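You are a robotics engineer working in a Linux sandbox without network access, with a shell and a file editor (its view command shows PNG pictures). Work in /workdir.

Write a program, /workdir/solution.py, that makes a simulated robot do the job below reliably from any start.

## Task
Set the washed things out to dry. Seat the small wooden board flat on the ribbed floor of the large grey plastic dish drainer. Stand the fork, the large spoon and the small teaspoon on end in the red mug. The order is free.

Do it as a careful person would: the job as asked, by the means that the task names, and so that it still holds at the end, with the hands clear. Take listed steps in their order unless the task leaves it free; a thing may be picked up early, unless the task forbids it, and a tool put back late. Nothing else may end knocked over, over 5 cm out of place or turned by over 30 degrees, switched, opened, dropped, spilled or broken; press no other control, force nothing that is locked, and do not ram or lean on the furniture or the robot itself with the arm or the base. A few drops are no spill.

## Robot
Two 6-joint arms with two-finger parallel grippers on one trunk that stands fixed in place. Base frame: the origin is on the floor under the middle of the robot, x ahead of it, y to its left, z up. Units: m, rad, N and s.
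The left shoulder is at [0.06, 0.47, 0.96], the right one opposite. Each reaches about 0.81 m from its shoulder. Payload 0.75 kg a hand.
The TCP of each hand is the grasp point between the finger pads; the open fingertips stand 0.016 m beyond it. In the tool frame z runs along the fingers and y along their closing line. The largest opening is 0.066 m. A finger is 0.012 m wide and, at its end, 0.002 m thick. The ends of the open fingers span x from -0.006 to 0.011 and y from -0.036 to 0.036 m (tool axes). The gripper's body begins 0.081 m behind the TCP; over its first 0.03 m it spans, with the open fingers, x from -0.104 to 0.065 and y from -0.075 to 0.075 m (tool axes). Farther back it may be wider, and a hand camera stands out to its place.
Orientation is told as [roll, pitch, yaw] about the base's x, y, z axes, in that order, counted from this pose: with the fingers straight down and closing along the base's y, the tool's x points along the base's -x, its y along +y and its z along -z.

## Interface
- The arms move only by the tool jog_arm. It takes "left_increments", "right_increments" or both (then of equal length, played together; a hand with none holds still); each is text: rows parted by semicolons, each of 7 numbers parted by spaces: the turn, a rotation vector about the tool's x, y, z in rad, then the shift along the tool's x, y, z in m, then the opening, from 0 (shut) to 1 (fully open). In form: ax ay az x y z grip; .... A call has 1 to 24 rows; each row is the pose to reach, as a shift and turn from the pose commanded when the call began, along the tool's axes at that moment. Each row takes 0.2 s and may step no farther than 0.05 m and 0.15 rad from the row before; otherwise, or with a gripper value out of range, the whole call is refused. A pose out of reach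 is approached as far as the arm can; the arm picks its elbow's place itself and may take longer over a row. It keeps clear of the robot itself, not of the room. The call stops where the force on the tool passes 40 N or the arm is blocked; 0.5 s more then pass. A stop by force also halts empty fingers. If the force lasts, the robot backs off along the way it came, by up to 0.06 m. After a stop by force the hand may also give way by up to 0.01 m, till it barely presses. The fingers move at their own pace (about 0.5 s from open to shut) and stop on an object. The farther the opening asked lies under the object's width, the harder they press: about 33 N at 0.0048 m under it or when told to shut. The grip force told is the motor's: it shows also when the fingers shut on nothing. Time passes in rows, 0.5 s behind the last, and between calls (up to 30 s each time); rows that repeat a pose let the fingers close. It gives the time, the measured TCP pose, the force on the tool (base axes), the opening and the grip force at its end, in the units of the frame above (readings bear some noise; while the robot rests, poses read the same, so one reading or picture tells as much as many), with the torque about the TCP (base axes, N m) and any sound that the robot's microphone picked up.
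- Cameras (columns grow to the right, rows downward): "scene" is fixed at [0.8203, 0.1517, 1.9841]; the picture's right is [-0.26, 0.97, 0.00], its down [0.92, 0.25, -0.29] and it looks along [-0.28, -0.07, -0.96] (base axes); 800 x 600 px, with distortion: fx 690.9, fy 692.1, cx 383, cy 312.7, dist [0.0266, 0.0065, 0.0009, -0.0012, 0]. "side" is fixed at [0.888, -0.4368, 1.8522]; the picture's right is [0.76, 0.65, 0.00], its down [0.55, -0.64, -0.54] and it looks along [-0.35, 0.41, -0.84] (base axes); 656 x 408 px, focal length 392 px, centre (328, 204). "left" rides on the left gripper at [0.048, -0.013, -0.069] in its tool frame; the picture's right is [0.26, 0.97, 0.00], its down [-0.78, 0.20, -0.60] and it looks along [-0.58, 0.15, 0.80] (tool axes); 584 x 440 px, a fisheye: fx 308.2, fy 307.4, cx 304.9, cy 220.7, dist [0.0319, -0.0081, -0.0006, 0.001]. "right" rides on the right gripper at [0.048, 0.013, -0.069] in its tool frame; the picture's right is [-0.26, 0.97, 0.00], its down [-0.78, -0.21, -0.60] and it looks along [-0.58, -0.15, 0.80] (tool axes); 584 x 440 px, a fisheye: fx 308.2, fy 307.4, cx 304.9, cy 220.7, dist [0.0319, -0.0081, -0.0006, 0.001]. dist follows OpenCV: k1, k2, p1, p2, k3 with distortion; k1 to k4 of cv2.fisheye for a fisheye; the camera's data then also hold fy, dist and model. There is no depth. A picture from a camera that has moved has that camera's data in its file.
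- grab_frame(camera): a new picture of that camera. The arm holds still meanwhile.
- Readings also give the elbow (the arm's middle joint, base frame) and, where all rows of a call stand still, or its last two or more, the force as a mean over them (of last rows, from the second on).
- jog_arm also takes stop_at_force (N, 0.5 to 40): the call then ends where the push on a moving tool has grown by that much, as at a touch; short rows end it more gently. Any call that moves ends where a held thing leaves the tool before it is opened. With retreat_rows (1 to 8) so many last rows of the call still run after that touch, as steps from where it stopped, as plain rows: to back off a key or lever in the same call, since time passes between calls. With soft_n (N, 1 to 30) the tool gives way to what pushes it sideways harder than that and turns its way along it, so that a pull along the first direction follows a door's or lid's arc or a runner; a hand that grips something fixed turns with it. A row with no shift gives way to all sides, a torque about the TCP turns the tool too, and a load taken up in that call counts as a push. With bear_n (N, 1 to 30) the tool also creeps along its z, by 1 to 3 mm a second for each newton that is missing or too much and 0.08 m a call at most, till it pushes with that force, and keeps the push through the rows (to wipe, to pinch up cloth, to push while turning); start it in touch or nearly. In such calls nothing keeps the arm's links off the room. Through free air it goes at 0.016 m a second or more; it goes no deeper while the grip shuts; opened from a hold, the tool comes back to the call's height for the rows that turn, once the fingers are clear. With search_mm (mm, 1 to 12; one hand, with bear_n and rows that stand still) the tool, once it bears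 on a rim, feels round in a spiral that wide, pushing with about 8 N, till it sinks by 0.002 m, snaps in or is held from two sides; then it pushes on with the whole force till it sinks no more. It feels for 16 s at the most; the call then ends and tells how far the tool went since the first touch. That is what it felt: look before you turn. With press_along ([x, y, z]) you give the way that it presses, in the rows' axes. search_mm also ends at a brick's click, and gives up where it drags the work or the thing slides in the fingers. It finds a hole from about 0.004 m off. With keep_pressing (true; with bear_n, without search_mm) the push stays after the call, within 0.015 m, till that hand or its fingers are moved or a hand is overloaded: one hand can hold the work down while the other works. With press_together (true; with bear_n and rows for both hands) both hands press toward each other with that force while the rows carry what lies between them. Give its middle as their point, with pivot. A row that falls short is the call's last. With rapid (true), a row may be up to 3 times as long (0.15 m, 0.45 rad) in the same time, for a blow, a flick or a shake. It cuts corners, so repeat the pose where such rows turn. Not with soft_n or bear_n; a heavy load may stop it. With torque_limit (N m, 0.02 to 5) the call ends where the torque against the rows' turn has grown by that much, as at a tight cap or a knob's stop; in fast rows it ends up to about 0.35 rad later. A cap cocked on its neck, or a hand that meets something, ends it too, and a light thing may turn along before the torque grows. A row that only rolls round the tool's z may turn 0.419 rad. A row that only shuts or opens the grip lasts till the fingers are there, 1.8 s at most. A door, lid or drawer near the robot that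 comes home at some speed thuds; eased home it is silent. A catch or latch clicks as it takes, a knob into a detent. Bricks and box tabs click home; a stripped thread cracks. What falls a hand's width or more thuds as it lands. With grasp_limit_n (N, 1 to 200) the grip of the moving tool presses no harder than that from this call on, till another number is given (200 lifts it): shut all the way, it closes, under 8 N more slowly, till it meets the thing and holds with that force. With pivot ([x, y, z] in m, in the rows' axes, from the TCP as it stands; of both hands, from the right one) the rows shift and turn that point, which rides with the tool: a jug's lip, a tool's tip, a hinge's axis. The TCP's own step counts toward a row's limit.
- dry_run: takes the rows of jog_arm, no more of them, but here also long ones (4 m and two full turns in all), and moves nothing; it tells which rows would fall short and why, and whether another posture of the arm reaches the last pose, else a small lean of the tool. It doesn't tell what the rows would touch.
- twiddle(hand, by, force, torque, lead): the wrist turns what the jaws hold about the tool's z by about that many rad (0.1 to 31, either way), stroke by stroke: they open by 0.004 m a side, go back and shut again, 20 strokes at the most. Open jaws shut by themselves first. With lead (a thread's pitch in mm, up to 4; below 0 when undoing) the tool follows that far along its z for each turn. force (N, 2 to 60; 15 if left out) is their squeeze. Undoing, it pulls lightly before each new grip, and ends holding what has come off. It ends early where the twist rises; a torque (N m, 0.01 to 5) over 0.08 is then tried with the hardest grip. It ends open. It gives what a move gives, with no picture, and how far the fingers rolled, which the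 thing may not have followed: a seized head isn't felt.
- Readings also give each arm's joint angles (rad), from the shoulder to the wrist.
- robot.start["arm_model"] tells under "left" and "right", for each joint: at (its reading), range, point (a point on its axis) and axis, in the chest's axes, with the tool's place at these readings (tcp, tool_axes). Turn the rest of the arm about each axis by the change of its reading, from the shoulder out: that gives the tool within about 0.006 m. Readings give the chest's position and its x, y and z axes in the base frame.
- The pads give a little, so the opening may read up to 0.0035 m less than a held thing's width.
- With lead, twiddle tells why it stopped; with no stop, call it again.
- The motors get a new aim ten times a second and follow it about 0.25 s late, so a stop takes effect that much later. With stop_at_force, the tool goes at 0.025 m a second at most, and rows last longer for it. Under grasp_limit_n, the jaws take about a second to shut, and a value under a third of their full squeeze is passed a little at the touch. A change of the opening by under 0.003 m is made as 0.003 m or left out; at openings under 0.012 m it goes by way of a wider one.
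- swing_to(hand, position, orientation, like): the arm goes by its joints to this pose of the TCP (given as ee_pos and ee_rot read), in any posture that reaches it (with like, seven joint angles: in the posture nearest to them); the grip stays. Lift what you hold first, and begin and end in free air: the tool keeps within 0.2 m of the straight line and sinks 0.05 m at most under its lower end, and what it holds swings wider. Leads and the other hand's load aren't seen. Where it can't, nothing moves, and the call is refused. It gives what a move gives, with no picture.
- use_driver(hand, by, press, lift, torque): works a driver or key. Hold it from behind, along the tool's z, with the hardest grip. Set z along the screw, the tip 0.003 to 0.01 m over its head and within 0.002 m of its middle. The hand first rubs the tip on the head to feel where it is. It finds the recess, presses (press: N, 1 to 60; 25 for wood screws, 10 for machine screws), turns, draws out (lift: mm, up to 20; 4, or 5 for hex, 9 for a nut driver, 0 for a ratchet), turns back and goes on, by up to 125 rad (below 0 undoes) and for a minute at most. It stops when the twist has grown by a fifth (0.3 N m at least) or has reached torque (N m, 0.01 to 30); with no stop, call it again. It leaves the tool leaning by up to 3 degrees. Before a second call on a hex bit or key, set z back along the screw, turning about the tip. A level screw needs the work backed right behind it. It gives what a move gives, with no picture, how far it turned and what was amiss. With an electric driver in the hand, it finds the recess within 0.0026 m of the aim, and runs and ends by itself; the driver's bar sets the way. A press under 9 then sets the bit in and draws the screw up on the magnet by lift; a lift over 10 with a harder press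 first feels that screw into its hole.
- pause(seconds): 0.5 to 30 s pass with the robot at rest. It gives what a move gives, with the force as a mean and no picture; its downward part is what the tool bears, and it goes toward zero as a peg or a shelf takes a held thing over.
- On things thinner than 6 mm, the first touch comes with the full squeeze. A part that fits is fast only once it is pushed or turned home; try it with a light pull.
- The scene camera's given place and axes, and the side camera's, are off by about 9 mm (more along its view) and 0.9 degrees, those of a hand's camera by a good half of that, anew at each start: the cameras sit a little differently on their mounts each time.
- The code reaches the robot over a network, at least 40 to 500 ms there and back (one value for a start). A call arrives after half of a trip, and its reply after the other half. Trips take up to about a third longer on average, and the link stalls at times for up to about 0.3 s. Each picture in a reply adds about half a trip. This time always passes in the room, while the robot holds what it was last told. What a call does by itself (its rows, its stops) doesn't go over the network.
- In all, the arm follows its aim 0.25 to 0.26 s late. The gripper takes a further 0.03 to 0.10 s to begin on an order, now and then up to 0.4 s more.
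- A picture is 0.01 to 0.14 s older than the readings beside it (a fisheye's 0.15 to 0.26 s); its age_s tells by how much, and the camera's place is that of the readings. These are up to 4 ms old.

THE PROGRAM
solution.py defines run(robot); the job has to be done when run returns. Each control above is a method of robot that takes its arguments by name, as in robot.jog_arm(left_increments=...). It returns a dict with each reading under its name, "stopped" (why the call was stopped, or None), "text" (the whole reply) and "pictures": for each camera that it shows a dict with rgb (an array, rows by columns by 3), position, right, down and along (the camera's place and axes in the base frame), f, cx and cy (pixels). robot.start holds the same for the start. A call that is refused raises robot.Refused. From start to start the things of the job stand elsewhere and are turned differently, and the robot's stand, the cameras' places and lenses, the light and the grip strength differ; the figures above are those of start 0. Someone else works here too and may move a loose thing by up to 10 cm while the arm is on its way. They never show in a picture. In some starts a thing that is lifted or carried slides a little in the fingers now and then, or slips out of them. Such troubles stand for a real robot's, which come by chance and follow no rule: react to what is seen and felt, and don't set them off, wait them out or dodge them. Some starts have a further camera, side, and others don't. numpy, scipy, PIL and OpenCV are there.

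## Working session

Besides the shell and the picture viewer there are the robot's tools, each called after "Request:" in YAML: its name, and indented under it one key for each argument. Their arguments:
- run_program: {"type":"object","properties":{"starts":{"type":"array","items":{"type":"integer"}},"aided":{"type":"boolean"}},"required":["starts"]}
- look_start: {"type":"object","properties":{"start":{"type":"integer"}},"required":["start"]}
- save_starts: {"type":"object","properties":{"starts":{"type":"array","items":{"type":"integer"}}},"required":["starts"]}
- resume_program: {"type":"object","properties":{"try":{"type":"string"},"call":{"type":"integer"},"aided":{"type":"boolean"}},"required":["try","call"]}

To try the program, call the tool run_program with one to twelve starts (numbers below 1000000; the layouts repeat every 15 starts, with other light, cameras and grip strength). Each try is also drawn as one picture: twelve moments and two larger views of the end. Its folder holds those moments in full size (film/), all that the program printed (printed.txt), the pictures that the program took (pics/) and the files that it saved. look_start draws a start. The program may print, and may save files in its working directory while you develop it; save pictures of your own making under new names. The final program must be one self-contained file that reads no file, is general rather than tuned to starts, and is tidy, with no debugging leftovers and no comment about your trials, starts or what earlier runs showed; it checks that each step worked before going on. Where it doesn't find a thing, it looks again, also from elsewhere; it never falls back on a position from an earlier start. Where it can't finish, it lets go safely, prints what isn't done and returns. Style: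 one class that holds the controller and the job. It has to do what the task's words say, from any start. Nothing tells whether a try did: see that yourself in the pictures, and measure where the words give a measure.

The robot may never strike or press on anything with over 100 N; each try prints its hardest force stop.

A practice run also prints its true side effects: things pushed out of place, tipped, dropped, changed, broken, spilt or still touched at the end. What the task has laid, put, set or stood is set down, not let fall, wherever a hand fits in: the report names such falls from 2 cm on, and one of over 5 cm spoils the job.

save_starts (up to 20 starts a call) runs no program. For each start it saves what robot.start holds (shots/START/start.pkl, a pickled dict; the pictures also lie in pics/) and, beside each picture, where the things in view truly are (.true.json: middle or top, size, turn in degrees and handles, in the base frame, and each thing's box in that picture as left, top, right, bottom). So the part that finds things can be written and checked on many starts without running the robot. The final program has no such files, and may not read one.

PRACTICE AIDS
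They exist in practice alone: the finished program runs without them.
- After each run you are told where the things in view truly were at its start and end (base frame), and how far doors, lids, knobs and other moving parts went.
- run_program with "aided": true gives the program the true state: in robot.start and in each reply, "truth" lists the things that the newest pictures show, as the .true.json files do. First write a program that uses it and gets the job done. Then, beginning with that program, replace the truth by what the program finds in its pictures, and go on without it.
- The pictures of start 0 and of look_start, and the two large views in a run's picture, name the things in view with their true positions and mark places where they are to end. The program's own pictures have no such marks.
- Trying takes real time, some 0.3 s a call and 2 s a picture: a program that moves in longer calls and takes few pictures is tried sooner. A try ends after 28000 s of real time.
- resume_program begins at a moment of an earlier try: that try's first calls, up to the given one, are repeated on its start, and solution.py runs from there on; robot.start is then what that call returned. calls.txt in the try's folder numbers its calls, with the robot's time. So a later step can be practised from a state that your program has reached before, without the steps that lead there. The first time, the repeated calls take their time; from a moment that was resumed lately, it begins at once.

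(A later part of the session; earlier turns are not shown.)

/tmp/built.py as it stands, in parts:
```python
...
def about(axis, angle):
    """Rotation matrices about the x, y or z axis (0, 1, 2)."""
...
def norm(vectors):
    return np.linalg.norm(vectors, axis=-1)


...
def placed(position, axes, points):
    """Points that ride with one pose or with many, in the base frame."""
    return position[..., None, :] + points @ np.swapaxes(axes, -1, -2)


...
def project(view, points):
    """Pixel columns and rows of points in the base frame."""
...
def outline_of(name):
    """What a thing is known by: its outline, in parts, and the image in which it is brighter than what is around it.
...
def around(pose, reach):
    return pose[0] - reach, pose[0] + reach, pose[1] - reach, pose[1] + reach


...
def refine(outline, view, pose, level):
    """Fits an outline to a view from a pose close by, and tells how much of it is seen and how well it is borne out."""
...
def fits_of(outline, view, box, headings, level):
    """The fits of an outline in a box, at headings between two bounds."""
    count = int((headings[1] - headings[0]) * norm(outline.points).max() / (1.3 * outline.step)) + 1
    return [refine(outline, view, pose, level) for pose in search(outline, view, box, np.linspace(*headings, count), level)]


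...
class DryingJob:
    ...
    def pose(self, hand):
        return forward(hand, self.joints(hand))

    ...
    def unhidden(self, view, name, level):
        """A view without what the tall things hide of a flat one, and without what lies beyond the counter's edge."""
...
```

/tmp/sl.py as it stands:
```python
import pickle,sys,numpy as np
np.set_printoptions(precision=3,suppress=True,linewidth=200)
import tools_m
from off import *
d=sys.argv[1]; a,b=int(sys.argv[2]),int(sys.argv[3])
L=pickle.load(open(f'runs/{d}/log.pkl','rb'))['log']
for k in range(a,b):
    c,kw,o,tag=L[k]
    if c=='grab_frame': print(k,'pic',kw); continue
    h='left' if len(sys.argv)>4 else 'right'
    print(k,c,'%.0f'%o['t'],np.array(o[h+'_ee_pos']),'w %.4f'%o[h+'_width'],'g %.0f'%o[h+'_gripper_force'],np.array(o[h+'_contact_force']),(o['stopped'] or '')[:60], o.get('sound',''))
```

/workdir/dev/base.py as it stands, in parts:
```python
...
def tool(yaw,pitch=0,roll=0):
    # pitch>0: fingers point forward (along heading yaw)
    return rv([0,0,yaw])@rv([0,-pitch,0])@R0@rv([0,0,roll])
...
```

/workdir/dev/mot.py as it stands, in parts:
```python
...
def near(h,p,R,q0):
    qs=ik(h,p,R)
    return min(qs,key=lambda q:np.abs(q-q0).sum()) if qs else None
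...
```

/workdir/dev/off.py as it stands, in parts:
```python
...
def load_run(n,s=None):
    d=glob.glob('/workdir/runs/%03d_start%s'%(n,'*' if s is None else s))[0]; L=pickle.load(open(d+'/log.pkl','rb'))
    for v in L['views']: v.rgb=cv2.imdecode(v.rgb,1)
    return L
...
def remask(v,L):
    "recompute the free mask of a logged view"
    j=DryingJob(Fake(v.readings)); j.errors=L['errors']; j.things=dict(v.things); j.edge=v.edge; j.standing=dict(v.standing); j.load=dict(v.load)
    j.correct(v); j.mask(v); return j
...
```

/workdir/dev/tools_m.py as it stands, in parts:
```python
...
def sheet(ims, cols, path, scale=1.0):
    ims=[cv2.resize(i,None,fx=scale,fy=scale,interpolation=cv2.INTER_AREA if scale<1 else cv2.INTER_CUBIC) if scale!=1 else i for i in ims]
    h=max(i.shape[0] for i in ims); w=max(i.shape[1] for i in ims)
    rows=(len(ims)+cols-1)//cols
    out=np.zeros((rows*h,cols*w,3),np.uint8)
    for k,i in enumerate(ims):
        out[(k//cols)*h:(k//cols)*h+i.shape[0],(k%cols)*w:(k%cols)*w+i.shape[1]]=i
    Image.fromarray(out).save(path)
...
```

Request:
run_program:
  starts: [32,34,35,36,37,38,39,40]
  aided: false

```text
start 32: the program ran to its end; ended at 451 s after 260 calls; force stops 0; side effects: none; picture: runs/025_start32/film.png
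truly, at the start (base frame, m): small board middle [0.524, 0.042, 0.904], turned -30.0 degrees; plastic dish drainer top [0.702, 0.315, 0.92], turned -96.0 degrees; teaspoon middle [0.613, -0.311, 0.904], turned 110.0 degrees; mug top [0.51, -0.21, 0.905], turned 0.0 degrees; fork middle [0.524, -0.45, 0.904], turned 143.0 degrees; dessert spoon middle [0.639, -0.102, 0.904], turned 101.0 degrees; mug middle [0.527, -0.21, 0.946], turned 0.0 degrees; dishwasher programme dial middle [0.414, 0.02, 0.772], turned to -0.0 degrees (shut 0.0, open 120.0); dishwasher power button middle [0.404, -0.225, 0.776], slid to -0.0 (shut 0.0, open 0.003); dishwasher start button middle [0.407, -0.18, 0.753], slid to -0.0 (shut 0.0, open 0.003); dishwasher half load button middle [0.409, -0.142, 0.753], slid to -0.0 (shut 0.0, open 0.003); dishwasher cancel button middle [0.412, -0.105, 0.753], slid to -0.0 (shut 0.0, open 0.003)
truly, at the end (base frame, m): small board middle [0.733, 0.311, 0.924], turned -3.0 degrees; plastic dish drainer top [0.702, 0.315, 0.92], turned -96.0 degrees; teaspoon middle [0.509, -0.197, 0.971], turned 116.0 degrees; mug top [0.508, -0.212, 0.905], turned 0.0 degrees; fork middle [0.488, -0.237, 1.002], turned 143.0 degrees; dessert spoon middle [0.524, -0.191, 0.987], turned -19.0 degrees; sports bottle cap middle [0.08, -0.76, 1.106], turned -170.0 degrees; mixer bottle middle [0.237, -0.786, 1.056], turned -140.0 degrees; sports bottle middle [0.08, -0.76, 1.001], turned -170.0 degrees; mixer bottle middle [0.347, -0.838, 1.056], turned -152.0 degrees; mug middle [0.525, -0.212, 0.946], turned 0.0 degrees; sports bottle cap middle [0.487, -0.821, 1.106], turned -145.0 degrees; drink bottle cap middle [0.426, -0.858, 1.127], turned -150.0 degrees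; mixer bottle middle [0.11, -0.87, 1.056], turned -160.0 degrees; sports bottle cap middle [0.546, -0.785, 1.106], turned 150.0 degrees
truly, parts that move: dishwasher programme dial turns from 0 (shut) to 120 (open) degrees: -0 at the start, -0 to -0 on the way, -0 at the end; dishwasher power button slides from 0 (shut) to 3 (open) mm: -0 at the start, -0 to -0 on the way, -0 at the end; dishwasher start button slides from 0 (shut) to 3 (open) mm: -0 at the start, -0 to -0 on the way, -0 at the end; dishwasher half load button slides from 0 (shut) to 3 (open) mm: -0 at the start, -0 to -0 on the way, -0 at the end; dishwasher cancel button slides from 0 (shut) to 3 (open) mm: -0 at the start, -0 to -0 on the way, -0 at the end

start 34: the program ran to its end; ended at 320 s after 184 calls; force stops 0; side effects: none; picture: runs/025_start34/film.png
truly, at the start (base frame, m): small board middle [0.562, 0.092, 0.904], turned 102.0 degrees; plastic dish drainer top [0.702, 0.365, 0.92], turned -96.0 degrees; teaspoon middle [0.529, -0.293, 0.904], turned -105.0 degrees; mug top [0.588, -0.189, 0.905], turned 97.0 degrees; fork middle [0.538, -0.482, 0.904], turned 103.0 degrees; dessert spoon middle [0.56, -0.055, 0.904], turned 104.0 degrees; mug middle [0.586, -0.172, 0.946], turned 97.0 degrees; dishwasher power button middle [0.404, -0.175, 0.776], slid to -0.0 (shut 0.0, open 0.003); dishwasher programme dial middle [0.414, 0.07, 0.772], turned to -0.0 degrees (shut 0.0, open 120.0); dishwasher start button middle [0.407, -0.13, 0.753], slid to -0.0 (shut 0.0, open 0.003); dishwasher half load button middle [0.409, -0.092, 0.753], slid to -0.0 (shut 0.0, open 0.003); dishwasher cancel button middle [0.412, -0.055, 0.753], slid to -0.0 (shut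 0.0, open 0.003)
truly, at the end (base frame, m): small board middle [0.723, 0.361, 0.924], turned 79.0 degrees; plastic dish drainer top [0.702, 0.365, 0.92], turned -96.0 degrees; teaspoon middle [0.597, -0.173, 0.969], turned 150.0 degrees; mug top [0.588, -0.189, 0.905], turned 98.0 degrees; fork middle [0.585, -0.22, 1.002], turned 175.0 degrees; dessert spoon middle [0.597, -0.173, 0.989], turned -35.0 degrees; mixer bottle middle [0.237, -0.736, 1.056], turned -140.0 degrees; sports bottle middle [0.08, -0.71, 1.001], turned -170.0 degrees; mixer bottle middle [0.347, -0.788, 1.056], turned -152.0 degrees; drink bottle cap middle [0.426, -0.808, 1.127], turned -150.0 degrees; mixer bottle middle [0.11, -0.82, 1.056], turned -160.0 degrees; sports bottle cap middle [0.546, -0.735, 1.106], turned 150.0 degrees; drink bottle middle [0.426, -0.808, 1.011], turned -150.0 degrees; sports bottle cap middle [0.3, -0.88, 1.106], turned 180.0 degrees; sports bottle middle [0.487, -0.771, 1.001], turned -145.0 degrees; sports bottle middle [0.546, -0.735, 1.001], turned 150.0 degrees
truly, parts that move: dishwasher power button slides from 0 (shut) to 3 (open) mm: -0 at the start, -0 to -0 on the way, -0 at the end; dishwasher programme dial turns from 0 (shut) to 120 (open) degrees: -0 at the start, -0 to -0 on the way, -0 at the end; dishwasher start button slides from 0 (shut) to 3 (open) mm: -0 at the start, -0 to -0 on the way, -0 at the end; dishwasher half load button slides from 0 (shut) to 3 (open) mm: -0 at the start, -0 to -0 on the way, -0 at the end; dishwasher cancel button slides from 0 (shut) to 3 (open) mm: -0 at the start, -0 to -0 on the way, -0 at the end

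start 35: the program ran to its end; ended at 382 s after 201 calls; force stops 0; side effects: none; picture: runs/025_start35/film.png
truly, at the start (base frame, m): small board middle [0.577, -0.07, 0.904], turned 176.0 degrees; plastic dish drainer top [0.702, 0.215, 0.92], turned -96.0 degrees; teaspoon middle [0.517, -0.462, 0.904], turned 60.0 degrees; mug top [0.496, -0.31, 0.905], turned -27.0 degrees; fork middle [0.648, -0.433, 0.904], turned 159.0 degrees; dessert spoon middle [0.594, -0.182, 0.904], turned 96.0 degrees; mug middle [0.511, -0.318, 0.946], turned -27.0 degrees; dishwasher power button middle [0.404, -0.325, 0.776], slid to -0.0 (shut 0.0, open 0.003); wire dish rack middle [0.732, 0.568, 0.948], turned -96.0 degrees; dishwasher start button middle [0.407, -0.28, 0.753], slid to -0.0 (shut 0.0, open 0.003); dishwasher half load button middle [0.409, -0.242, 0.753], slid to -0.0 (shut 0.0, open 0.003); dishwasher cancel button middle [0.412, -0.205, 0.753], slid to -0.0 (shut 0.0, open 0.003); dishwasher programme dial middle [0.414, -0.08, 0.772], turned to -0.0 degrees (shut 0.0, open 120.0); draining mat middle [0.755, 0.36, 0.906], turned -92.0 degrees; drip towel middle [0.755, 0.36, 0.902], turned -92.0 degrees
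truly, at the end (base frame, m): small board middle [0.741, 0.214, 0.924], turned 176.0 degrees; plastic dish drainer top [0.702, 0.215, 0.92], turned -96.0 degrees; teaspoon middle [0.514, -0.318, 0.969], turned 85.0 degrees; mug top [0.496, -0.31, 0.905], turned -28.0 degrees; fork middle [0.466, -0.298, 1.002], turned -113.0 degrees; dessert spoon middle [0.516, -0.32, 0.991], turned -96.0 degrees; mug middle [0.511, -0.318, 0.946], turned -28.0 degrees; dishwasher power button middle [0.404, -0.325, 0.776], slid to -0.0 (shut 0.0, open 0.003); mixer bottle middle [0.237, -0.886, 1.056], turned -140.0 degrees
truly, parts that move: dishwasher power button slides from 0 (shut) to 3 (open) mm: -0 at the start, -0 to -0 on the way, -0 at the end; dishwasher start button slides from 0 (shut) to 3 (open) mm: -0 at the start, -0 to -0 on the way, -0 at the end; dishwasher half load button slides from 0 (shut) to 3 (open) mm: -0 at the start, -0 to -0 on the way, -0 at the end; dishwasher cancel button slides from 0 (shut) to 3 (open) mm: -0 at the start, -0 to -0 on the way, -0 at the end; dishwasher programme dial turns from 0 (shut) to 120 (open) degrees: -0 at the start, -0 to -0 on the way, -0 at the end

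start 36: the program ran to its end; ended at 442 s after 247 calls; force stops 0; side effects: none; picture: runs/025_start36/film.png
truly, at the start (base frame, m): small board middle [0.52, 0.008, 0.904], turned 91.0 degrees; plastic dish drainer top [0.702, 0.315, 0.92], turned -96.0 degrees; teaspoon middle [0.602, -0.321, 0.904], turned -96.0 degrees; mug top [0.624, -0.215, 0.905], turned 164.0 degrees; fork middle [0.535, -0.445, 0.904], turned 49.0 degrees; dessert spoon middle [0.52, -0.1, 0.904], turned -90.0 degrees; dishwasher power button middle [0.404, -0.225, 0.776], slid to -0.0 (shut 0.0, open 0.003); mug middle [0.607, -0.21, 0.946], turned 164.0 degrees; dishwasher start button middle [0.407, -0.18, 0.753], slid to -0.0 (shut 0.0, open 0.003); dishwasher half load button middle [0.409, -0.142, 0.753], slid to -0.0 (shut 0.0, open 0.003); plastic dish drainer middle [0.732, 0.312, 0.949], turned -96.0 degrees; dishwasher cancel button middle [0.412, -0.105, 0.753], slid to -0.0 (shut 0.0, open 0.003); draining mat middle [0.755, 0.46, 0.906], turned -92.0 degrees; drip towel middle [0.755, 0.46, 0.902], turned -92.0 degrees; wire dish rack middle [0.732, 0.668, 0.948], turned -96.0 degrees; dishwasher programme dial middle [0.414, 0.02, 0.772], turned to -0.0 degrees (shut 0.0, open 120.0)
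truly, at the end (base frame, m): small board middle [0.723, 0.314, 0.924], turned 83.0 degrees; plastic dish drainer top [0.702, 0.315, 0.92], turned -96.0 degrees; teaspoon middle [0.641, -0.196, 0.972], turned 142.0 degrees; mug top [0.624, -0.215, 0.905], turned 164.0 degrees; fork middle [0.609, -0.245, 1.002], turned 153.0 degrees; dessert spoon middle [0.639, -0.2, 0.996], turned 134.0 degrees; mixer bottle middle [0.237, -0.786, 1.056], turned -140.0 degrees; sports bottle middle [0.08, -0.76, 1.001], turned -170.0 degrees; mixer bottle cap middle [0.347, -0.838, 1.208], turned -152.0 degrees; mixer bottle middle [0.347, -0.838, 1.056], turned -152.0 degrees; mixer bottle middle [0.11, -0.87, 1.056], turned -160.0 degrees; sports bottle cap middle [0.487, -0.821, 1.106], turned -145.0 degrees
truly, parts that move: dishwasher power button slides from 0 (shut) to 3 (open) mm: -0 at the start, -0 to -0 on the way, -0 at the end; dishwasher start button slides from 0 (shut) to 3 (open) mm: -0 at the start, -0 to -0 on the way, -0 at the end; dishwasher half load button slides from 0 (shut) to 3 (open) mm: -0 at the start, -0 to -0 on the way, -0 at the end; dishwasher cancel button slides from 0 (shut) to 3 (open) mm: -0 at the start, -0 to -0 on the way, -0 at the end; dishwasher programme dial turns from 0 (shut) to 120 (open) degrees: -0 at the start, -0 to -0 on the way, -0 at the end; dishwasher door turns from 0 (shut) to 88 (open) degrees: -0 at the start, -0 to -0 on the way, -0 at the end

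start 37: the program ran to its end; ended at 412 s after 202 calls; force stops 0; side effects: none; picture: runs/025_start37/film.png
truly, at the start (base frame, m): small board middle [0.537, 0.062, 0.904], turned 99.0 degrees; plastic dish drainer top [0.702, 0.365, 0.92], turned -96.0 degrees; teaspoon middle [0.618, -0.27, 0.904], turned 75.0 degrees; mug top [0.572, -0.163, 0.905], turned 1.0 degrees; fork middle [0.505, -0.495, 0.904], turned 50.0 degrees; dessert spoon middle [0.526, -0.06, 0.904], turned -99.0 degrees; mug middle [0.589, -0.163, 0.946], turned 1.0 degrees; dishwasher power button middle [0.404, -0.175, 0.776], slid to -0.0 (shut 0.0, open 0.003); plastic dish drainer middle [0.732, 0.362, 0.949], turned -96.0 degrees; dishwasher start button middle [0.407, -0.13, 0.753], slid to -0.0 (shut 0.0, open 0.003); dishwasher half load button middle [0.409, -0.092, 0.753], slid to -0.0 (shut 0.0, open 0.003); dishwasher cancel button middle [0.412, -0.055, 0.753], slid to -0.0 (shut 0.0, open 0.003); draining mat middle [0.755, 0.51, 0.906], turned -92.0 degrees; drip towel middle [0.755, 0.51, 0.902], turned -92.0 degrees
truly, at the end (base frame, m): small board middle [0.718, 0.363, 0.924], turned 77.0 degrees; plastic dish drainer top [0.702, 0.365, 0.92], turned -96.0 degrees; teaspoon middle [0.582, -0.155, 0.969], turned 113.0 degrees; mug top [0.572, -0.163, 0.905], turned 1.0 degrees; fork middle [0.586, -0.154, 0.995], turned 113.0 degrees; dessert spoon middle [0.599, -0.152, 0.993], turned 113.0 degrees; mixer bottle middle [0.237, -0.736, 1.056], turned -140.0 degrees; sports bottle middle [0.08, -0.71, 1.001], turned -170.0 degrees; mixer bottle middle [0.347, -0.788, 1.056], turned -152.0 degrees; mixer bottle middle [0.11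, -0.82, 1.056], turned -160.0 degrees; sports bottle cap middle [0.487, -0.771, 1.106], turned -145.0 degrees; sports bottle cap middle [0.547, -0.735, 1.106], turned 150.0 degrees; drink bottle middle [0.427, -0.808, 1.011], turned -150.0 degrees; sports bottle cap middle [0.3, -0.88, 1.106], turned 180.0 degrees; sports bottle middle [0.487, -0.771, 1.001], turned -145.0 degrees; sports bottle middle [0.547, -0.735, 1.001], turned 150.0 degrees
truly, parts that move: dishwasher power button slides from 0 (shut) to 3 (open) mm: -0 at the start, -0 to -0 on the way, -0 at the end; dishwasher start button slides from 0 (shut) to 3 (open) mm: -0 at the start, -0 to -0 on the way, -0 at the end; dishwasher half load button slides from 0 (shut) to 3 (open) mm: -0 at the start, -0 to -0 on the way, -0 at the end; dishwasher cancel button slides from 0 (shut) to 3 (open) mm: -0 at the start, -0 to -0 on the way, -0 at the end; dishwasher programme dial turns from 0 (shut) to 120 (open) degrees: -0 at the start, -0 to -0 on the way, -0 at the end

start 38: the program ran to its end; ended at 349 s after 202 calls; force stops 0; side effects: none; picture: runs/025_start38/film.png
truly, at the start (base frame, m): small board middle [0.535, 0.094, 0.904], turned 76.0 degrees; plastic dish drainer top [0.702, 0.365, 0.92], turned -96.0 degrees; teaspoon middle [0.532, -0.269, 0.904], turned 79.0 degrees; mug top [0.593, -0.169, 0.905], turned -7.0 degrees; fork middle [0.507, -0.382, 0.904], turned -54.0 degrees; dessert spoon middle [0.52, -0.05, 0.904], turned -90.0 degrees; dishwasher programme dial middle [0.414, 0.07, 0.772], turned to -0.0 degrees (shut 0.0, open 120.0); dishwasher power button middle [0.404, -0.175, 0.776], slid to -0.0 (shut 0.0, open 0.003); mug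 middle [0.61, -0.171, 0.946], turned -7.0 degrees; dishwasher start button middle [0.407, -0.13, 0.753], slid to -0.0 (shut 0.0, open 0.003); dishwasher half load button middle [0.409, -0.092, 0.753], slid to -0.0 (shut 0.0, open 0.003); dishwasher cancel button middle [0.412, -0.055, 0.753], slid to -0.0 (shut 0.0, open 0.003)
truly, at the end (base frame, m): small board middle [0.711, 0.367, 0.924], turned 95.0 degrees; plastic dish drainer top [0.702, 0.365, 0.92], turned -96.0 degrees; teaspoon middle [0.609, -0.15, 0.972], turned 150.0 degrees; mug top [0.593, -0.169, 0.905], turned -7.0 degrees; fork middle [0.565, -0.188, 1.001], turned 127.0 degrees; dessert spoon middle [0.607, -0.152, 0.996], turned 143.0 degrees; mixer bottle middle [0.237, -0.736, 1.056], turned -140.0 degrees; sports bottle middle [0.08, -0.71, 1.001], turned -170.0 degrees; mixer bottle middle [0.347, -0.788, 1.056], turned -152.0 degrees; mixer bottle middle [0.11, -0.82, 1.056], turned -160.0 degrees; drink bottle cap middle [0.426, -0.808, 1.127], turned -150.0 degrees; sports bottle cap middle [0.546, -0.735, 1.106], turned 150.0 degrees; sports bottle cap middle [0.3, -0.88, 1.106], turned 180.0 degrees; drink bottle middle [0.426, -0.808, 1.011], turned -150.0 degrees; sports bottle middle [0.487, -0.771, 1.001], turned -145.0 degrees; sports bottle middle [0.546, -0.735, 1.001], turned 150.0 degrees
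truly, parts that move: dishwasher programme dial turns from 0 (shut) to 120 (open) degrees: -0 at the start, -0 to -0 on the way, -0 at the end; dishwasher power button slides from 0 (shut) to 3 (open) mm: -0 at the start, -0 to -0 on the way, -0 at the end; dishwasher start button slides from 0 (shut) to 3 (open) mm: -0 at the start, -0 to -0 on the way, -0 at the end; dishwasher half load button slides from 0 (shut) to 3 (open) mm: -0 at the start, -0 to -0 on the way, -0 at the end; dishwasher cancel button slides from 0 (shut) to 3 (open) mm: -0 at the start, -0 to -0 on the way, -0 at the end

start 39: the program ran to its end; ended at 345 s after 179 calls; force stops 0; side effects: none; picture: runs/025_start39/film.png
truly, at the start (base frame, m): small board middle [0.515, 0.086, 0.904], turned -6.0 degrees; plastic dish drainer top [0.702, 0.365, 0.92], turned -96.0 degrees; teaspoon middle [0.497, -0.246, 0.904], turned -45.0 degrees; mug top [0.655, -0.165, 0.905], turned 146.0 degrees; fork middle [0.493, -0.461, 0.904], turned -18.0 degrees; dessert spoon middle [0.52, -0.05, 0.904], turned -90.0 degrees; dishwasher power button middle [0.404, -0.175, 0.776], slid to -0.0 (shut 0.0, open 0.003); dishwasher programme dial middle [0.414, 0.07, 0.772], turned to -0.0 degrees (shut 0.0, open 120.0); dishwasher start button middle [0.407, -0.13, 0.753], slid to -0.0 (shut 0.0, open 0.003); dishwasher half load button middle [0.409, -0.092, 0.753], slid to -0.0 (shut 0.0, open 0.003); dishwasher cancel button middle [0.412, -0.055, 0.753], slid to -0.0 (shut 0.0, open 0.003); mug middle [0.641, -0.156, 0.946], turned 146.0 degrees
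truly, at the end (base frame, m): small board middle [0.73, 0.365, 0.924], turned -6.0 degrees; plastic dish drainer top [0.702, 0.365, 0.92], turned -96.0 degrees; teaspoon middle [0.669, -0.158, 0.971], turned 104.0 degrees; mug top [0.655, -0.165, 0.905], turned 146.0 degrees; fork middle [0.622, -0.173, 1.0], turned 105.0 degrees; dessert spoon middle [0.682, -0.155, 0.997], turned 110.0 degrees; mixer bottle middle [0.237, -0.736, 1.056], turned -140.0 degrees; sports bottle middle [0.08, -0.71, 1.001], turned -170.0 degrees; mixer bottle middle [0.347, -0.788, 1.056], turned -152.0 degrees; drink bottle cap middle [0.426, -0.808, 1.127], turned -150.0 degrees; mixer bottle middle [0.11, -0.82, 1.056], turned -160.0 degrees; sports bottle cap middle [0.546, -0.735, 1.106], turned 150.0 degrees; sports bottle cap middle [0.3, -0.88, 1.106], turned 180.0 degrees; drink bottle middle [0.426, -0.808, 1.011], turned -150.0 degrees; sports bottle middle [0.487, -0.771, 1.001], turned -145.0 degrees; sports bottle middle [0.546, -0.735, 1.001], turned 150.0 degrees
truly, parts that move: dishwasher power button slides from 0 (shut) to 3 (open) mm: -0 at the start, -0 to -0 on the way, -0 at the end; dishwasher programme dial turns from 0 (shut) to 120 (open) degrees: -0 at the start, -0 to -0 on the way, -0 at the end; dishwasher start button slides from 0 (shut) to 3 (open) mm: -0 at the start, -0 to -0 on the way, -0 at the end; dishwasher half load button slides from 0 (shut) to 3 (open) mm: -0 at the start, -0 to -0 on the way, -0 at the end; dishwasher cancel button slides from 0 (shut) to 3 (open) mm: -0 at the start, -0 to -0 on the way, -0 at the end; dishwasher door turns from 0 (shut) to 88 (open) degrees: -0 at the start, -0 to -0 on the way, -0 at the end

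start 40: the program ran to its end; ended at 357 s after 205 calls; force stops 0; side effects: none; picture: runs/025_start40/film.png
truly, at the start (base frame, m): small board middle [0.533, 0.031, 0.904], turned 139.0 degrees; plastic dish drainer top [0.702, 0.315, 0.92], turned -96.0 degrees; teaspoon middle [0.626, -0.33, 0.904], turned 178.0 degrees; mug top [0.58, -0.181, 0.905], turned -16.0 degrees; fork middle [0.508, -0.479, 0.904], turned 126.0 degrees; dessert spoon middle [0.52, -0.1, 0.904], turned -90.0 degrees; mug middle [0.597, -0.186, 0.946], turned -16.0 degrees; dishwasher power button middle [0.404, -0.225, 0.776], slid to -0.0 (shut 0.0, open 0.003); dishwasher start button middle [0.407, -0.18, 0.753], slid to -0.0 (shut 0.0, open 0.003); dishwasher half load button middle [0.409, -0.142, 0.753], slid to -0.0 (shut 0.0, open 0.003); dishwasher cancel button middle [0.412, -0.105, 0.753], slid to -0.0 (shut 0.0, open 0.003); plastic dish drainer middle [0.732, 0.312, 0.949], turned -96.0 degrees; draining mat middle [0.755, 0.46, 0.906], turned -92.0 degrees; drip towel middle [0.755, 0.46, 0.902], turned -92.0 degrees; wire dish rack middle [0.732, 0.668, 0.948], turned -96.0 degrees; dishwasher programme dial middle [0.414, 0.02, 0.772], turned to -0.0 degrees (shut 0.0, open 120.0)
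truly, at the end (base frame, m): small board middle [0.733, 0.317, 0.924], turned 176.0 degrees; plastic dish drainer top [0.702, 0.315, 0.92], turned -96.0 degrees; teaspoon middle [0.588, -0.167, 0.971], turned 139.0 degrees; mug top [0.58, -0.181, 0.905], turned -16.0 degrees; fork middle [0.569, -0.213, 1.001], turned 159.0 degrees; dessert spoon middle [0.599, -0.158, 0.996], turned 139.0 degrees; mixer bottle middle [0.237, -0.786, 1.056], turned -140.0 degrees; sports bottle middle [0.08, -0.76, 1.001], turned -170.0 degrees; mixer bottle cap middle [0.347, -0.838, 1.208], turned -152.0 degrees; mixer bottle middle [0.347, -0.838, 1.056], turned -152.0 degrees; mixer bottle middle [0.11, -0.87, 1.056], turned -160.0 degrees; drink bottle cap middle [0.426, -0.858, 1.127], turned -150.0 degrees; sports bottle cap middle [0.487, -0.821, 1.106], turned -145.0 degrees; sports bottle cap middle [0.546, -0.785, 1.106], turned 150.0 degrees
truly, parts that move: dishwasher power button slides from 0 (shut) to 3 (open) mm: -0 at the start, -0 to -0 on the way, -0 at the end; dishwasher start button slides from 0 (shut) to 3 (open) mm: -0 at the start, -0 to -0 on the way, -0 at the end; dishwasher half load button slides from 0 (shut) to 3 (open) mm: -0 at the start, -0 to -0 on the way, -0 at the end; dishwasher cancel button slides from 0 (shut) to 3 (open) mm: -0 at the start, -0 to -0 on the way, -0 at the end; dishwasher programme dial turns from 0 (shut) to 120 (open) degrees: -0 at the start, -0 to -0 on the way, -0 at the end; dishwasher door turns from 0 (shut) to 88 (open) degrees: -0 at the start, -0 to -0 on the way, -0 at the end
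```

```bash
cd /workdir; for d in runs/025*; do echo "== $d"; grep -v "survey\|calibrate" $d/notes.txt | cut -c1-130 | grep -v " stand $\| lay $\|END" ; done
```

```text
== runs/025_start32
50 76s draw board l[-0.04, 0.0, 0.0]
69 116s pinch  [0.0, 0.0, -1.57]
97 179s take teaspoon r[1.0, 0.12, -0.3, 3.14]
108 196s put_down  []
118 214s take teaspoon r[1.0, 0.12, 0.2, 0.0]
121 223s    see teaspoon right [-17. -41.  -0.] a0.61 s28 
121 223s Setback: the teaspoon has moved
123 225s draw large spoon r[-0.07, 0.04, 0.0]
145 264s take large spoon r[0.0, 0.12, 0.4, 0.0]
169 305s    see mug scene None 
178 317s take teaspoon r[1.0, 0.12, 0.1, 0.0]
201 357s    see mug scene [1. 0. 0.] a0.54 s14 
206 366s take fork r[1.0, 0.12, 0.2, 0.0]
237 421s Setback: the fork doesn't go into the mug
259 450s The board lies in the drainer and the cutlery stands in the mug.
== runs/025_start34
51 76s draw board l[-0.08, 0.0, 0.0]
70 119s pinch  [1.0, 0.0, 1.57]
96 177s take teaspoon r[1.0, 0.12, 0.2, 0.0]
126 219s take large spoon r[0.0, 0.12, 0.4, 0.0]
156 271s take fork r[1.0, 0.12, 0.0, 3.14]
184 320s The board lies in the drainer and the cutlery stands in the mug.
== runs/025_start35
51 85s draw board r[-0.09, 0.0, 0.0]
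67 123s pinch  [0.0, -0.17, 1.57]
95 187s take teaspoon r[1.0, 0.12, 0.2, 0.0]
123 232s take large spoon r[0.0, 0.12, 0.2, 0.0]
152 288s take fork r[0.0, 0.12, 0.3, 0.0]
163 312s Setback: stopped in row 7 (right hand): the held thing left the tool; the commanded pose is now the measured one
167 318s take fork r[0.0, 0.12, 0.2, 0.0]
200 381s The board lies in the drainer and the cutlery stands in the mug.
== runs/025_start36
51 76s draw board l[-0.04, 0.0, 0.0]
68 112s pinch  [1.0, 0.0, 1.57]
95 170s take teaspoon r[1.0, 0.12, 0.3, 0.0]
123 210s take large spoon r[1.0, 0.12, 0.2, 0.0]
152 261s take fork r[1.0, 0.12, 0.2, 0.0]
159 277s    see fork right None 
159 277s Setback: the fork isn't where it was
163 284s take fork r[1.0, 0.12, 0.2, 0.0]
170 298s    see fork right None 
170 298s Setback: the fork isn't where it was
174 306s take fork r[1.0, 0.12, 0.2, 0.0]
182 321s    see fork right None 
182 321s Setback: the fork isn't where it was
186 328s take fork r[1.0, 0.12, 0.2, 0.0]
192 342s    see fork right None 
192 342s Setback: the fork isn't where it was
196 348s take fork r[1.0, 0.12, 0.2, 0.0]
202 362s    see fork right None 
202 362s Setback: the fork isn't where it was
206 368s take fork r[1.0, 0.12, 0.2, 0.0]
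214 384s    see fork right None 
214 384s Setback: the fork isn't where it was
218 391s take fork r[1.0, 0.12, 0.1, 3.14]
247 442s The board lies in the drainer and the cutlery stands in the mug.
== runs/025_start37
50 88s draw board l[-0.06, 0.0, 0.0]
66 129s pinch  [1.0, 0.17, 1.57]
94 196s take large spoon r[1.0, 0.12, 0.5, 0.0]
123 249s take teaspoon r[1.0, 0.12, -0.4, 3.14]
136 282s put_down  []
146 303s take teaspoon r[1.0, 0.12, 0.1, 0.0]
174 357s take fork r[1.0, 0.12, 0.2, 0.0]
180 373s    see fork right [ 5. -3. -1.] a0.54 s23 
196 402s    lowered to 0.005
202 412s The board lies in the drainer and the cutlery stands in the mug.
== runs/025_start38
51 74s draw board l[-0.05, 0.0, 0.0]
69 115s pinch  [3.0, -0.17, -1.57]
94 171s take teaspoon r[1.0, 0.1, -0.1, 0.0]
105 188s put_down  []
114 206s take teaspoon r[1.0, 0.12, 0.2, 0.0]
143 252s take large spoon r[1.0, 0.12, 0.4, 0.0]
173 301s take fork r[1.0, 0.12, 0.2, 0.0]
202 349s The board lies in the drainer and the cutlery stands in the mug.
== runs/025_start39
50 82s draw board l[-0.03, 0.0, 0.0]
67 123s pinch  [0.0, 0.0, 1.57]
93 185s take large spoon r[1.0, 0.12, 0.4, 0.0]
96 191s    see large spoon right [ 7.  2. -0.] a0.82 s62 
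122 236s take teaspoon r[1.0, 0.12, 0.1, 0.0]
150 289s take fork r[1.0, 0.12, 0.2, 0.0]
179 345s The board lies in the drainer and the cutlery stands in the mug.
== runs/025_start40
51 76s draw board l[-0.05, 0.0, 0.0]
68 113s pinch  [0.0, 0.0, 1.57]
96 174s take large spoon r[1.0, 0.12, 0.2, 0.0]
125 216s take teaspoon r[1.0, 0.12, -0.4, 0.0]
138 246s put_down  []
147 260s take teaspoon r[1.0, 0.12, 0.1, 0.0]
175 308s take fork r[1.0, 0.12, 0.2, 0.0]
204 357s The board lies in the drainer and the cutlery stands in the mug.
```

```bash
cd /workdir; export PYTHONPATH=$PYTHONPATH:/workdir; cat dev/off.py; cat tools_m.py | head -40
```

```text
from tools_m import *
import glob,time
SRC=''.join(open(f).read() for f in sorted(glob.glob('/workdir/src/[a-z]_*.py')))
exec(compile(SRC,'/tmp/built.py','exec')); open('/tmp/built.py','w').write(SRC)
np.set_printoptions(precision=3,suppress=True,linewidth=220,legacy='1.25')
NAMES={'teaspoon':'teaspoon','dessert spoon':'large spoon','fork':'fork','mug':'mug','small board':'board','plastic dish drainer':'drainer'}
def pose_of(t):
    n=NAMES[t['name']]; a=np.radians(t['yaw']); x,y=t['centre'][:2]
    if n in CUTLERY or n=='drainer': a+=np.pi/2
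    if n=='mug': x-=0.0175*np.cos(a); y-=0.0175*np.sin(a)
    return n,np.array([x,y,wrap(a)])
class Fake:
    Refused=RuntimeError
    def __init__(s,st): s.start=st; s.pic=st
    def grab_frame(s,camera): return s.pic
def offline(s):
    st,T=load_start(s); j=DryingJob(Fake(st))
    j.things=dict(pose_of(t) for n,t in T.items() if n in NAMES)
    if 'drainer' not in j.things:
        t=T['plastic dish drainer_top']; j.things['drainer']=np.array([t['top'][0]+.03,t['top'][1]-.003,np.radians(-6)])
    j.edge=0.4527+j.things['drainer'][0]-0.732
    return j
def load_run(n,s=None):
    d=glob.glob('/workdir/runs/%03d_start%s'%(n,'*' if s is None else s))[0]; L=pickle.load(open(d+'/log.pkl','rb'))
    for v in L['views']: v.rgb=cv2.imdecode(v.rgb,1)
    return L
def at(L,k):
    "a job object as it stood after call k"
    while 'left_ee_pos' not in L['log'][k][2] or L['log'][k][0]=='grab_frame': k-=1
    j=DryingJob(Fake(L['log'][k][2])); j.errors=L['errors']
    v=[v for v in L['views'] if v.n<=k+1][-1]; j.things=dict(v.things); j.edge=v.edge; j.standing=dict(v.standing)
    return j
def remask(v,L):
    "recompute the free mask of a logged view"
    j=DryingJob(Fake(v.readings)); j.errors=L['errors']; j.things=dict(v.things); j.edge=v.edge; j.standing=dict(v.standing); j.load=dict(v.load)
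    j.correct(v); j.mask(v); return j
def true_view(j,v,T):
    "refit the scene camera so that things are seen where the truth says"
    j.things=dict(T); j.edge=0.4527+0.05*round((T['drainer'][0]-.732)/.05) if 'drainer' in T else j.edge
    for it in range(2):
        P=[];Q=[]
        for n in ('drainer','mug','board',*CUTLERY):
            if n not in T: continue
            S=[x for x in fits_of(outline_of(n),v if n in EXTENT else j.unhidden(v,n,.9),around(T[n],.03),(T[n][2]-.1*(n!='mug'),T[n][2]+.1*(n!='mug')),.9) if x.share>.6 and x.average+x.least>.9]
            if not S: continue
            b=max(S,key=lambda x:x.support); z=.991 if n in EXTENT else .905
            o=np.array([[0,0,0.]]*2) if n=='mug' else np.array([[-.06,0,0],[.06,0,0]])
            P+=list(placed(np.r_[T[n][:2],z],about(2,T[n][2]),o)); Q+=list(project(v,placed(np.r_[b.pose[:2],z],about(2,b.pose[2]),o)))
        P=np.array(P);Q=np.array(Q,float)
        def res(e):
            w=Record(**vars(v)); w.position=v.told[0]+e[:3]; w.axes=turn(e[3:])@v.told[1]
            x,y,z=((P-w.position)@w.axes).T; a,b=x/z,y/z; k=v.dist; sq=a*a+b*b; sc=1+k[0]*sq+k[1]*sq*sq
            px=np.c_[a*sc+2*k[2]*a*b+k[3]*(sq+2*a*a),b*sc+2*k[3]*a*b+k[2]*(sq+2*b*b)]*v.focal+v.centre
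            return np.r_[(px-Q).ravel()/.6,e/np.array([.009]*3+[.012]*3)]
        r=least_squares(res,np.zeros(6),loss='soft_l1'); e=r.x
        v.position=v.told[0]+e[:3]; v.axes=turn(e[3:])@v.told[1]
    return e,np.sqrt(np.mean(r.fun[:-6]**2))*.6
import pickle, json, numpy as np, cv2
from PIL import Image
def sheet(ims, cols, path, scale=1.0):
    ims=[cv2.resize(i,None,fx=scale,fy=scale,interpolation=cv2.INTER_AREA if scale<1 else cv2.INTER_CUBIC) if scale!=1 else i for i in ims]
    h=max(i.shape[0] for i in ims); w=max(i.shape[1] for i in ims)
    rows=(len(ims)+cols-1)//cols
    out=np.zeros((rows*h,cols*w,3),np.uint8)
    for k,i in enumerate(ims):
        out[(k//cols)*h:(k//cols)*h+i.shape[0],(k%cols)*w:(k%cols)*w+i.shape[1]]=i
    Image.fromarray(out).save(path)
import sys; sys.path.insert(0,'/workdir/dev')
def load_start(s):
    st=pickle.load(open(f'/workdir/shots/{s}/start.pkl','rb'))
    T={}
    for c in st['pictures']:
        for t in json.load(open(f'/workdir/shots/{s}/pics/000_{c}.true.json'))['things']:
            T[t['name']+('_top' if 'top' in t else '')]=t
    return st,T
```

```bash
cd /workdir; export PYTHONPATH=$PYTHONPATH:/workdir; cat > /tmp/v36.py <<'E'
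import tools_m
from off import *
L=load_run(25,36); ims=[]
for v in L['views']:
    if v.camera=='right' and v.n>150 and v.n<232 and 'fork' in v.things:
        j=remask(v,L); near=v.things['fork']; o=outline_of('fork'); shown=j.unhidden(v,'fork',.9)
        f=refine(o,shown,near,.9)
        fits=fits_of(o,shown,around(near,.03),near[2]+np.array([-.2,.2]),.9)
        b=max(fits+[f],key=lambda fit: fit.support-100*norm(fit.pose[:2]-near[:2]))
        print(v.n,v.tool['right'][0],near,'best',(b.pose-near)*[1000,1000,57],'avg %.2f sup %.1f share %.2f least %.2f'%(b.average,b.support,b.share,b.least))
        im=v.rgb.copy(); im[shown.free==0]=(im[shown.free==0]*.6+np.array([0,0,60])).astype(np.uint8)
        for p in project(v,placed(np.r_[b.pose[:2],.904],about(2,b.pose[2]),o.points))[::2]: cv2.circle(im,tuple(int(x) for x in p),1,(255,0,0),-1)
        ims.append(im)
sheet([ims[0],ims[1],ims[2],ims[3],ims[-2],ims[-1]],3,'/tmp/a.png',0.8)
E
python /tmp/v36.py
```

```text
155 [ 0.557 -0.459  0.972] [ 0.536 -0.441  2.417] best [ 1.56  -1.8    0.977] avg 0.66 sup 47.2 share 0.87 least 0.25
159 [ 0.551 -0.455  0.926] [ 0.537 -0.443  2.434] best [ 0.72 -0.72  0.  ] avg 0.45 sup 19.5 share 0.87 least 0.36
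166 [ 0.558 -0.459  0.972] [ 0.536 -0.441  2.417] best [ 1.56  -1.8    0.977] avg 0.64 sup 43.7 share 0.87 least 0.22
170 [ 0.552 -0.455  0.926] [ 0.537 -0.443  2.434] best [0.24 0.   0.  ] avg 0.46 sup 21.1 share 0.86 least 0.35
177 [ 0.558 -0.459  0.972] [ 0.536 -0.441  2.417] best [ 1.32  -1.56   0.977] avg 0.72 sup 55.0 share 0.88 least 0.38
182 [ 0.552 -0.455  0.929] [ 0.537 -0.442  2.434] best [ 0.72  -0.36   0.023] avg 0.42 sup 15.8 share 0.85 least 0.28
189 [ 0.557 -0.458  0.972] [ 0.536 -0.441  2.417] best [ 1.56  -1.8    1.117] avg 0.73 sup 56.2 share 0.87 least 0.39
192 [ 0.554 -0.457  0.927] [ 0.537 -0.443  2.436] best [ 0.24 -0.24 -0.14] avg 0.41 sup 14.0 share 0.87 least 0.32
199 [ 0.557 -0.458  0.972] [ 0.536 -0.441  2.417] best [ 2.04  -2.28   0.977] avg 0.73 sup 55.3 share 0.87 least 0.38
202 [ 0.554 -0.457  0.928] [ 0.538 -0.443  2.434] best [ 3.    -1.2   -1.186] avg 0.49 sup 25.3 share 0.88 least 0.31
209 [ 0.556 -0.459  0.973] [ 0.536 -0.441  2.417] best [ 1.44  -1.8    0.907] avg 0.72 sup 54.3 share 0.87 least 0.38
214 [ 0.552 -0.456  0.928] [ 0.537 -0.443  2.433] best [0.36 0.   0.  ] avg 0.49 sup 24.7 share 0.87 least 0.36
221 [ 0.557 -0.459  0.971] [ 0.536 -0.441  2.417] best [ 0.6   -0.36   0.558] avg 0.91 sup 66.3 share 0.73 least 0.90
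224 [ 0.555 -0.458  0.927] [ 0.536 -0.441  2.426] best [-0.24  0.    0.14] avg 0.89 sup 62.2 share 0.70 least 0.90
```

View /tmp/a.png

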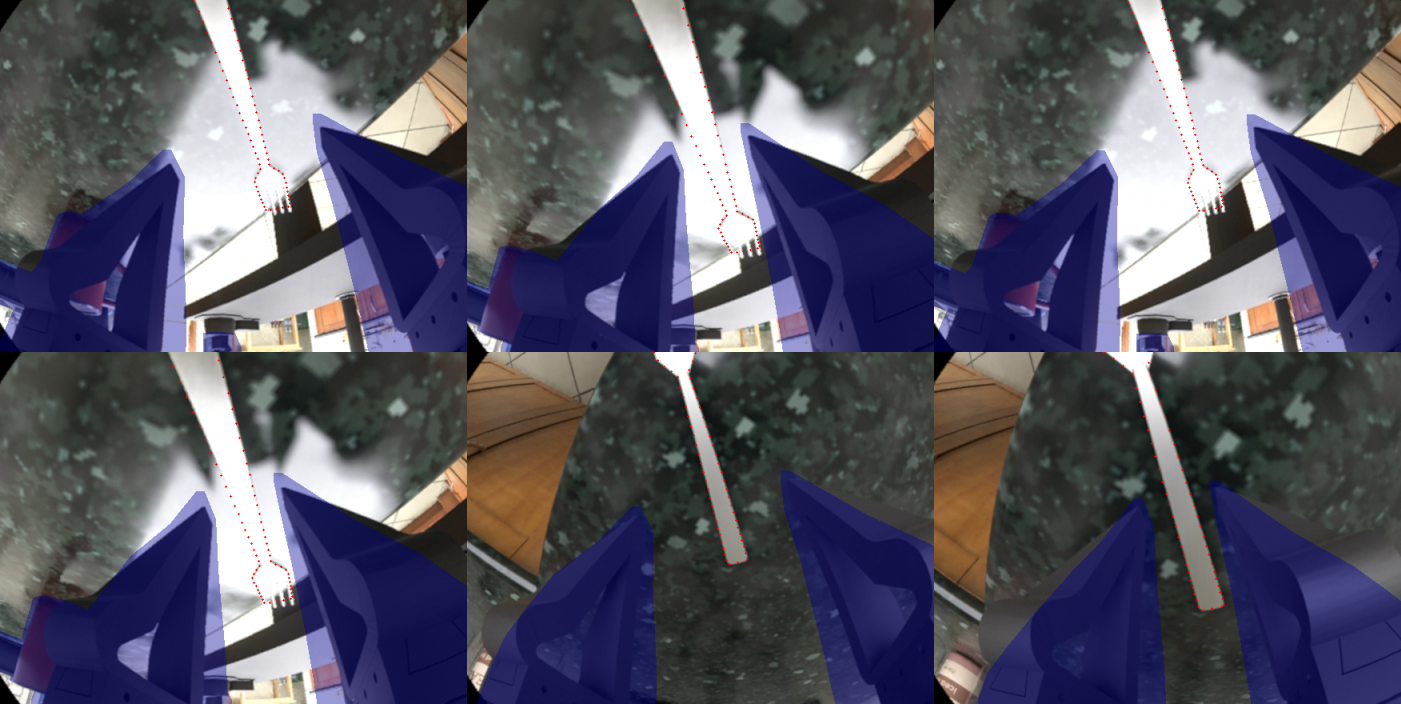

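```bash
cd /workdir; export PYTHONPATH=$PYTHONPATH:/workdir; python /tmp/sl.py 025_start32 217 260; cat > /tmp/v32.py <<'E'
import tools_m
from off import *
L=load_run(25,32); ims=[]
for v in L['views']:
    if v.camera=='scene' and v.n>165:
        j=remask(v,L); c=project(v,np.r_[v.things['mug'][:2],1.0]).astype(int)
        im=v.rgb[max(c[1]-60,0):c[1]+60,c[0]-60:c[0]+60].copy(); im=cv2.resize(im,None,fx=2.5,fy=2.5,interpolation=cv2.INTER_CUBIC); cv2.putText(im,str(v.n),(4,16),0,.6,(255,255,0),2)
        ims.append(im); print(v.n,v.things['mug'],{k:r[0].round(3).tolist() for k,r in v.standing.items()})
sheet(ims,5,'/tmp/a.png')
E
python /tmp/v32.py | tail -3
```

```text
217 jog_arm 389 [ 0.542 -0.426  0.969] w 0.0128 g 33 [-2.7 -1.6 -8.4]  
218 jog_arm 394 [ 0.462 -0.243  1.19 ] w 0.0128 g 33 [15.4  0.3  3.2]  
219 jog_arm 396 [ 0.488 -0.255  1.132] w 0.0128 g 33 [-1.7  0.1  3.3]  
220 jog_arm 397 [ 0.488 -0.254  1.132] w 0.0128 g 33 [-2.  -1.2  3.1]  
221 pic {'camera': 'scene'}
222 jog_arm 399 [ 0.486 -0.257  1.114] w 0.0128 g 34 [1.7 2.1 6.3]  
223 jog_arm 400 [ 0.485 -0.259  1.102] w 0.0128 g 34 [0.9 2.4 6.8]  
224 jog_arm 402 [ 0.486 -0.258  1.084] w 0.0128 g 33 [1.1 2.8 5.7]  
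225 jog_arm 403 [ 0.485 -0.259  1.069] w 0.0128 g 33 [ 2.6 -1.2  5.3]  
226 jog_arm 405 [ 0.486 -0.258  1.067] w 0.0128 g 33 [ 1.3  0.4 14.7]  
227 jog_arm 406 [ 0.485 -0.258  1.077] w 0.0128 g 33 [  0.1  -0.5 -10.5]  
228 jog_arm 407 [ 0.481 -0.263  1.079] w 0.0128 g 33 [13.6  3.8 -3.4]  
229 jog_arm 409 [ 0.481 -0.264  1.067] w 0.0128 g 33 [0.3 1.2 7.5]  
230 jog_arm 410 [ 0.483 -0.265  1.066] w 0.0128 g 33 [ 0.1  0.  18.2]  
231 jog_arm 412 [ 0.482 -0.264  1.076] w 0.0128 g 33 [ -0.4   0.5 -10.6]  
232 jog_arm 414 [ 0.49  -0.253  1.075] w 0.0128 g 33 [-13.2  -5.3  -0.1]  
233 jog_arm 415 [ 0.491 -0.253  1.068] w 0.0128 g 33 [ 1.7  1.1 10.9]  
234 jog_arm 416 [ 0.49  -0.253  1.077] w 0.0128 g 32 [ -0.3  -1.5 -10.8]  
235 jog_arm 418 [ 0.477 -0.268  1.079] w 0.0128 g 33 [16.6  6.1 -3.3]  
236 jog_arm 420 [ 0.477 -0.268  1.067] w 0.0128 g 34 [3.8 2.6 7.2]  
237 jog_arm 421 [ 0.478 -0.269  1.065] w 0.0128 g 33 [ 1.7  0.5 16.6]  
238 jog_arm 424 [ 0.487 -0.255  1.134] w 0.0128 g 33 [ 0.1 -1.1 -9.9]  
239 jog_arm 425 [ 0.488 -0.253  1.135] w 0.0128 g 33 [-13.2  -2.6  -2.7]  
240 jog_arm 426 [ 0.488 -0.253  1.132] w 0.0128 g 33 [-8.9  0.7  0.1]  
241 pic {'camera': 'scene'}
242 jog_arm 427 [ 0.485 -0.257  1.117] w 0.0128 g 33 [0.6 1.1 6.9]  
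243 jog_arm 429 [ 0.486 -0.257  1.101] w 0.0128 g 33 [2.2 2.2 6.3]  
244 jog_arm 430 [ 0.486 -0.258  1.085] w 0.0128 g 33 [0.9 0.8 7.3]  
245 jog_arm 432 [ 0.485 -0.259  1.07 ] w 0.0128 g 33 [2.9 0.4 7.1]  
246 jog_arm 433 [ 0.486 -0.258  1.066] w 0.0128 g 33 [ 2.3 -0.4 13.4]  
247 jog_arm 434 [ 0.485 -0.258  1.075] w 0.0128 g 33 [  1.7  -0.8 -10.1]  
248 jog_arm 436 [ 0.481 -0.263  1.075] w 0.0128 g 32 [15.   5.2 -3.3]  
249 jog_arm 437 [ 0.482 -0.265  1.062] w 0.0128 g 33 [1.4 0.6 5.9]  
250 jog_arm 439 [ 0.481 -0.264  1.05 ] w 0.0128 g 33 [3.  1.9 7.5]  
251 jog_arm 440 [ 0.482 -0.263  1.033] w 0.0128 g 33 [2.6 1.6 7.1]  
252 jog_arm 441 [ 0.482 -0.263  1.025] w 0.0128 g 34 [2.6 1.8 8.2]  
253 pic {'camera': 'scene'}
254 jog_arm 443 [ 0.481 -0.263  1.022] w 0.0269 g 0 [2.1 2.1 6.3]  
255 jog_arm 445 [ 0.45  -0.302  1.046] w 0.0269 g 0 [14.1  3.1 -4.3]  
256 swing_to 446 [ 0.436 -0.304  1.097] w 0.0269 g 0 [ 6.5 -1.  -6.2]  
257 swing_to 449 [ 0.24  -0.464  1.144] w 0.0269 g 0 [ 1.7 -1.7 -8.3]  
258 jog_arm 450 [ 0.24  -0.464  1.144] w 0.0658 g 0 [ 1.6 -1.8 -6.7]  
259 pic {'camera': 'scene'}
241 [ 0.507 -0.216  0.   ] {'large spoon': [[0.516, -0.204, 0.905], [0.539, -0.174, 1.086]], 'teaspoon': [[0.497, -0.219, 0.905], [0.554, -0.2, 1.026]]}
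253 [ 0.507 -0.216  0.   ] {'large spoon': [[0.516, -0.204, 0.905], [0.539, -0.174, 1.086]], 'teaspoon': [[0.497, -0.219, 0.905], [0.554, -0.2, 1.026]], 'fork': [[0.498, -0.228, 0.905], [0.474, -0.259, 1.096]]}
259 [ 0.507 -0.216  0.   ] {'large spoon': [[0.516, -0.204, 0.905], [0.539, -0.174, 1.086]], 'teaspoon': [[0.497, -0.219, 0.905], [0.554, -0.2, 1.026]], 'fork': [[0.498, -0.228, 0.905], [0.474, -0.259, 1.096]]}
```

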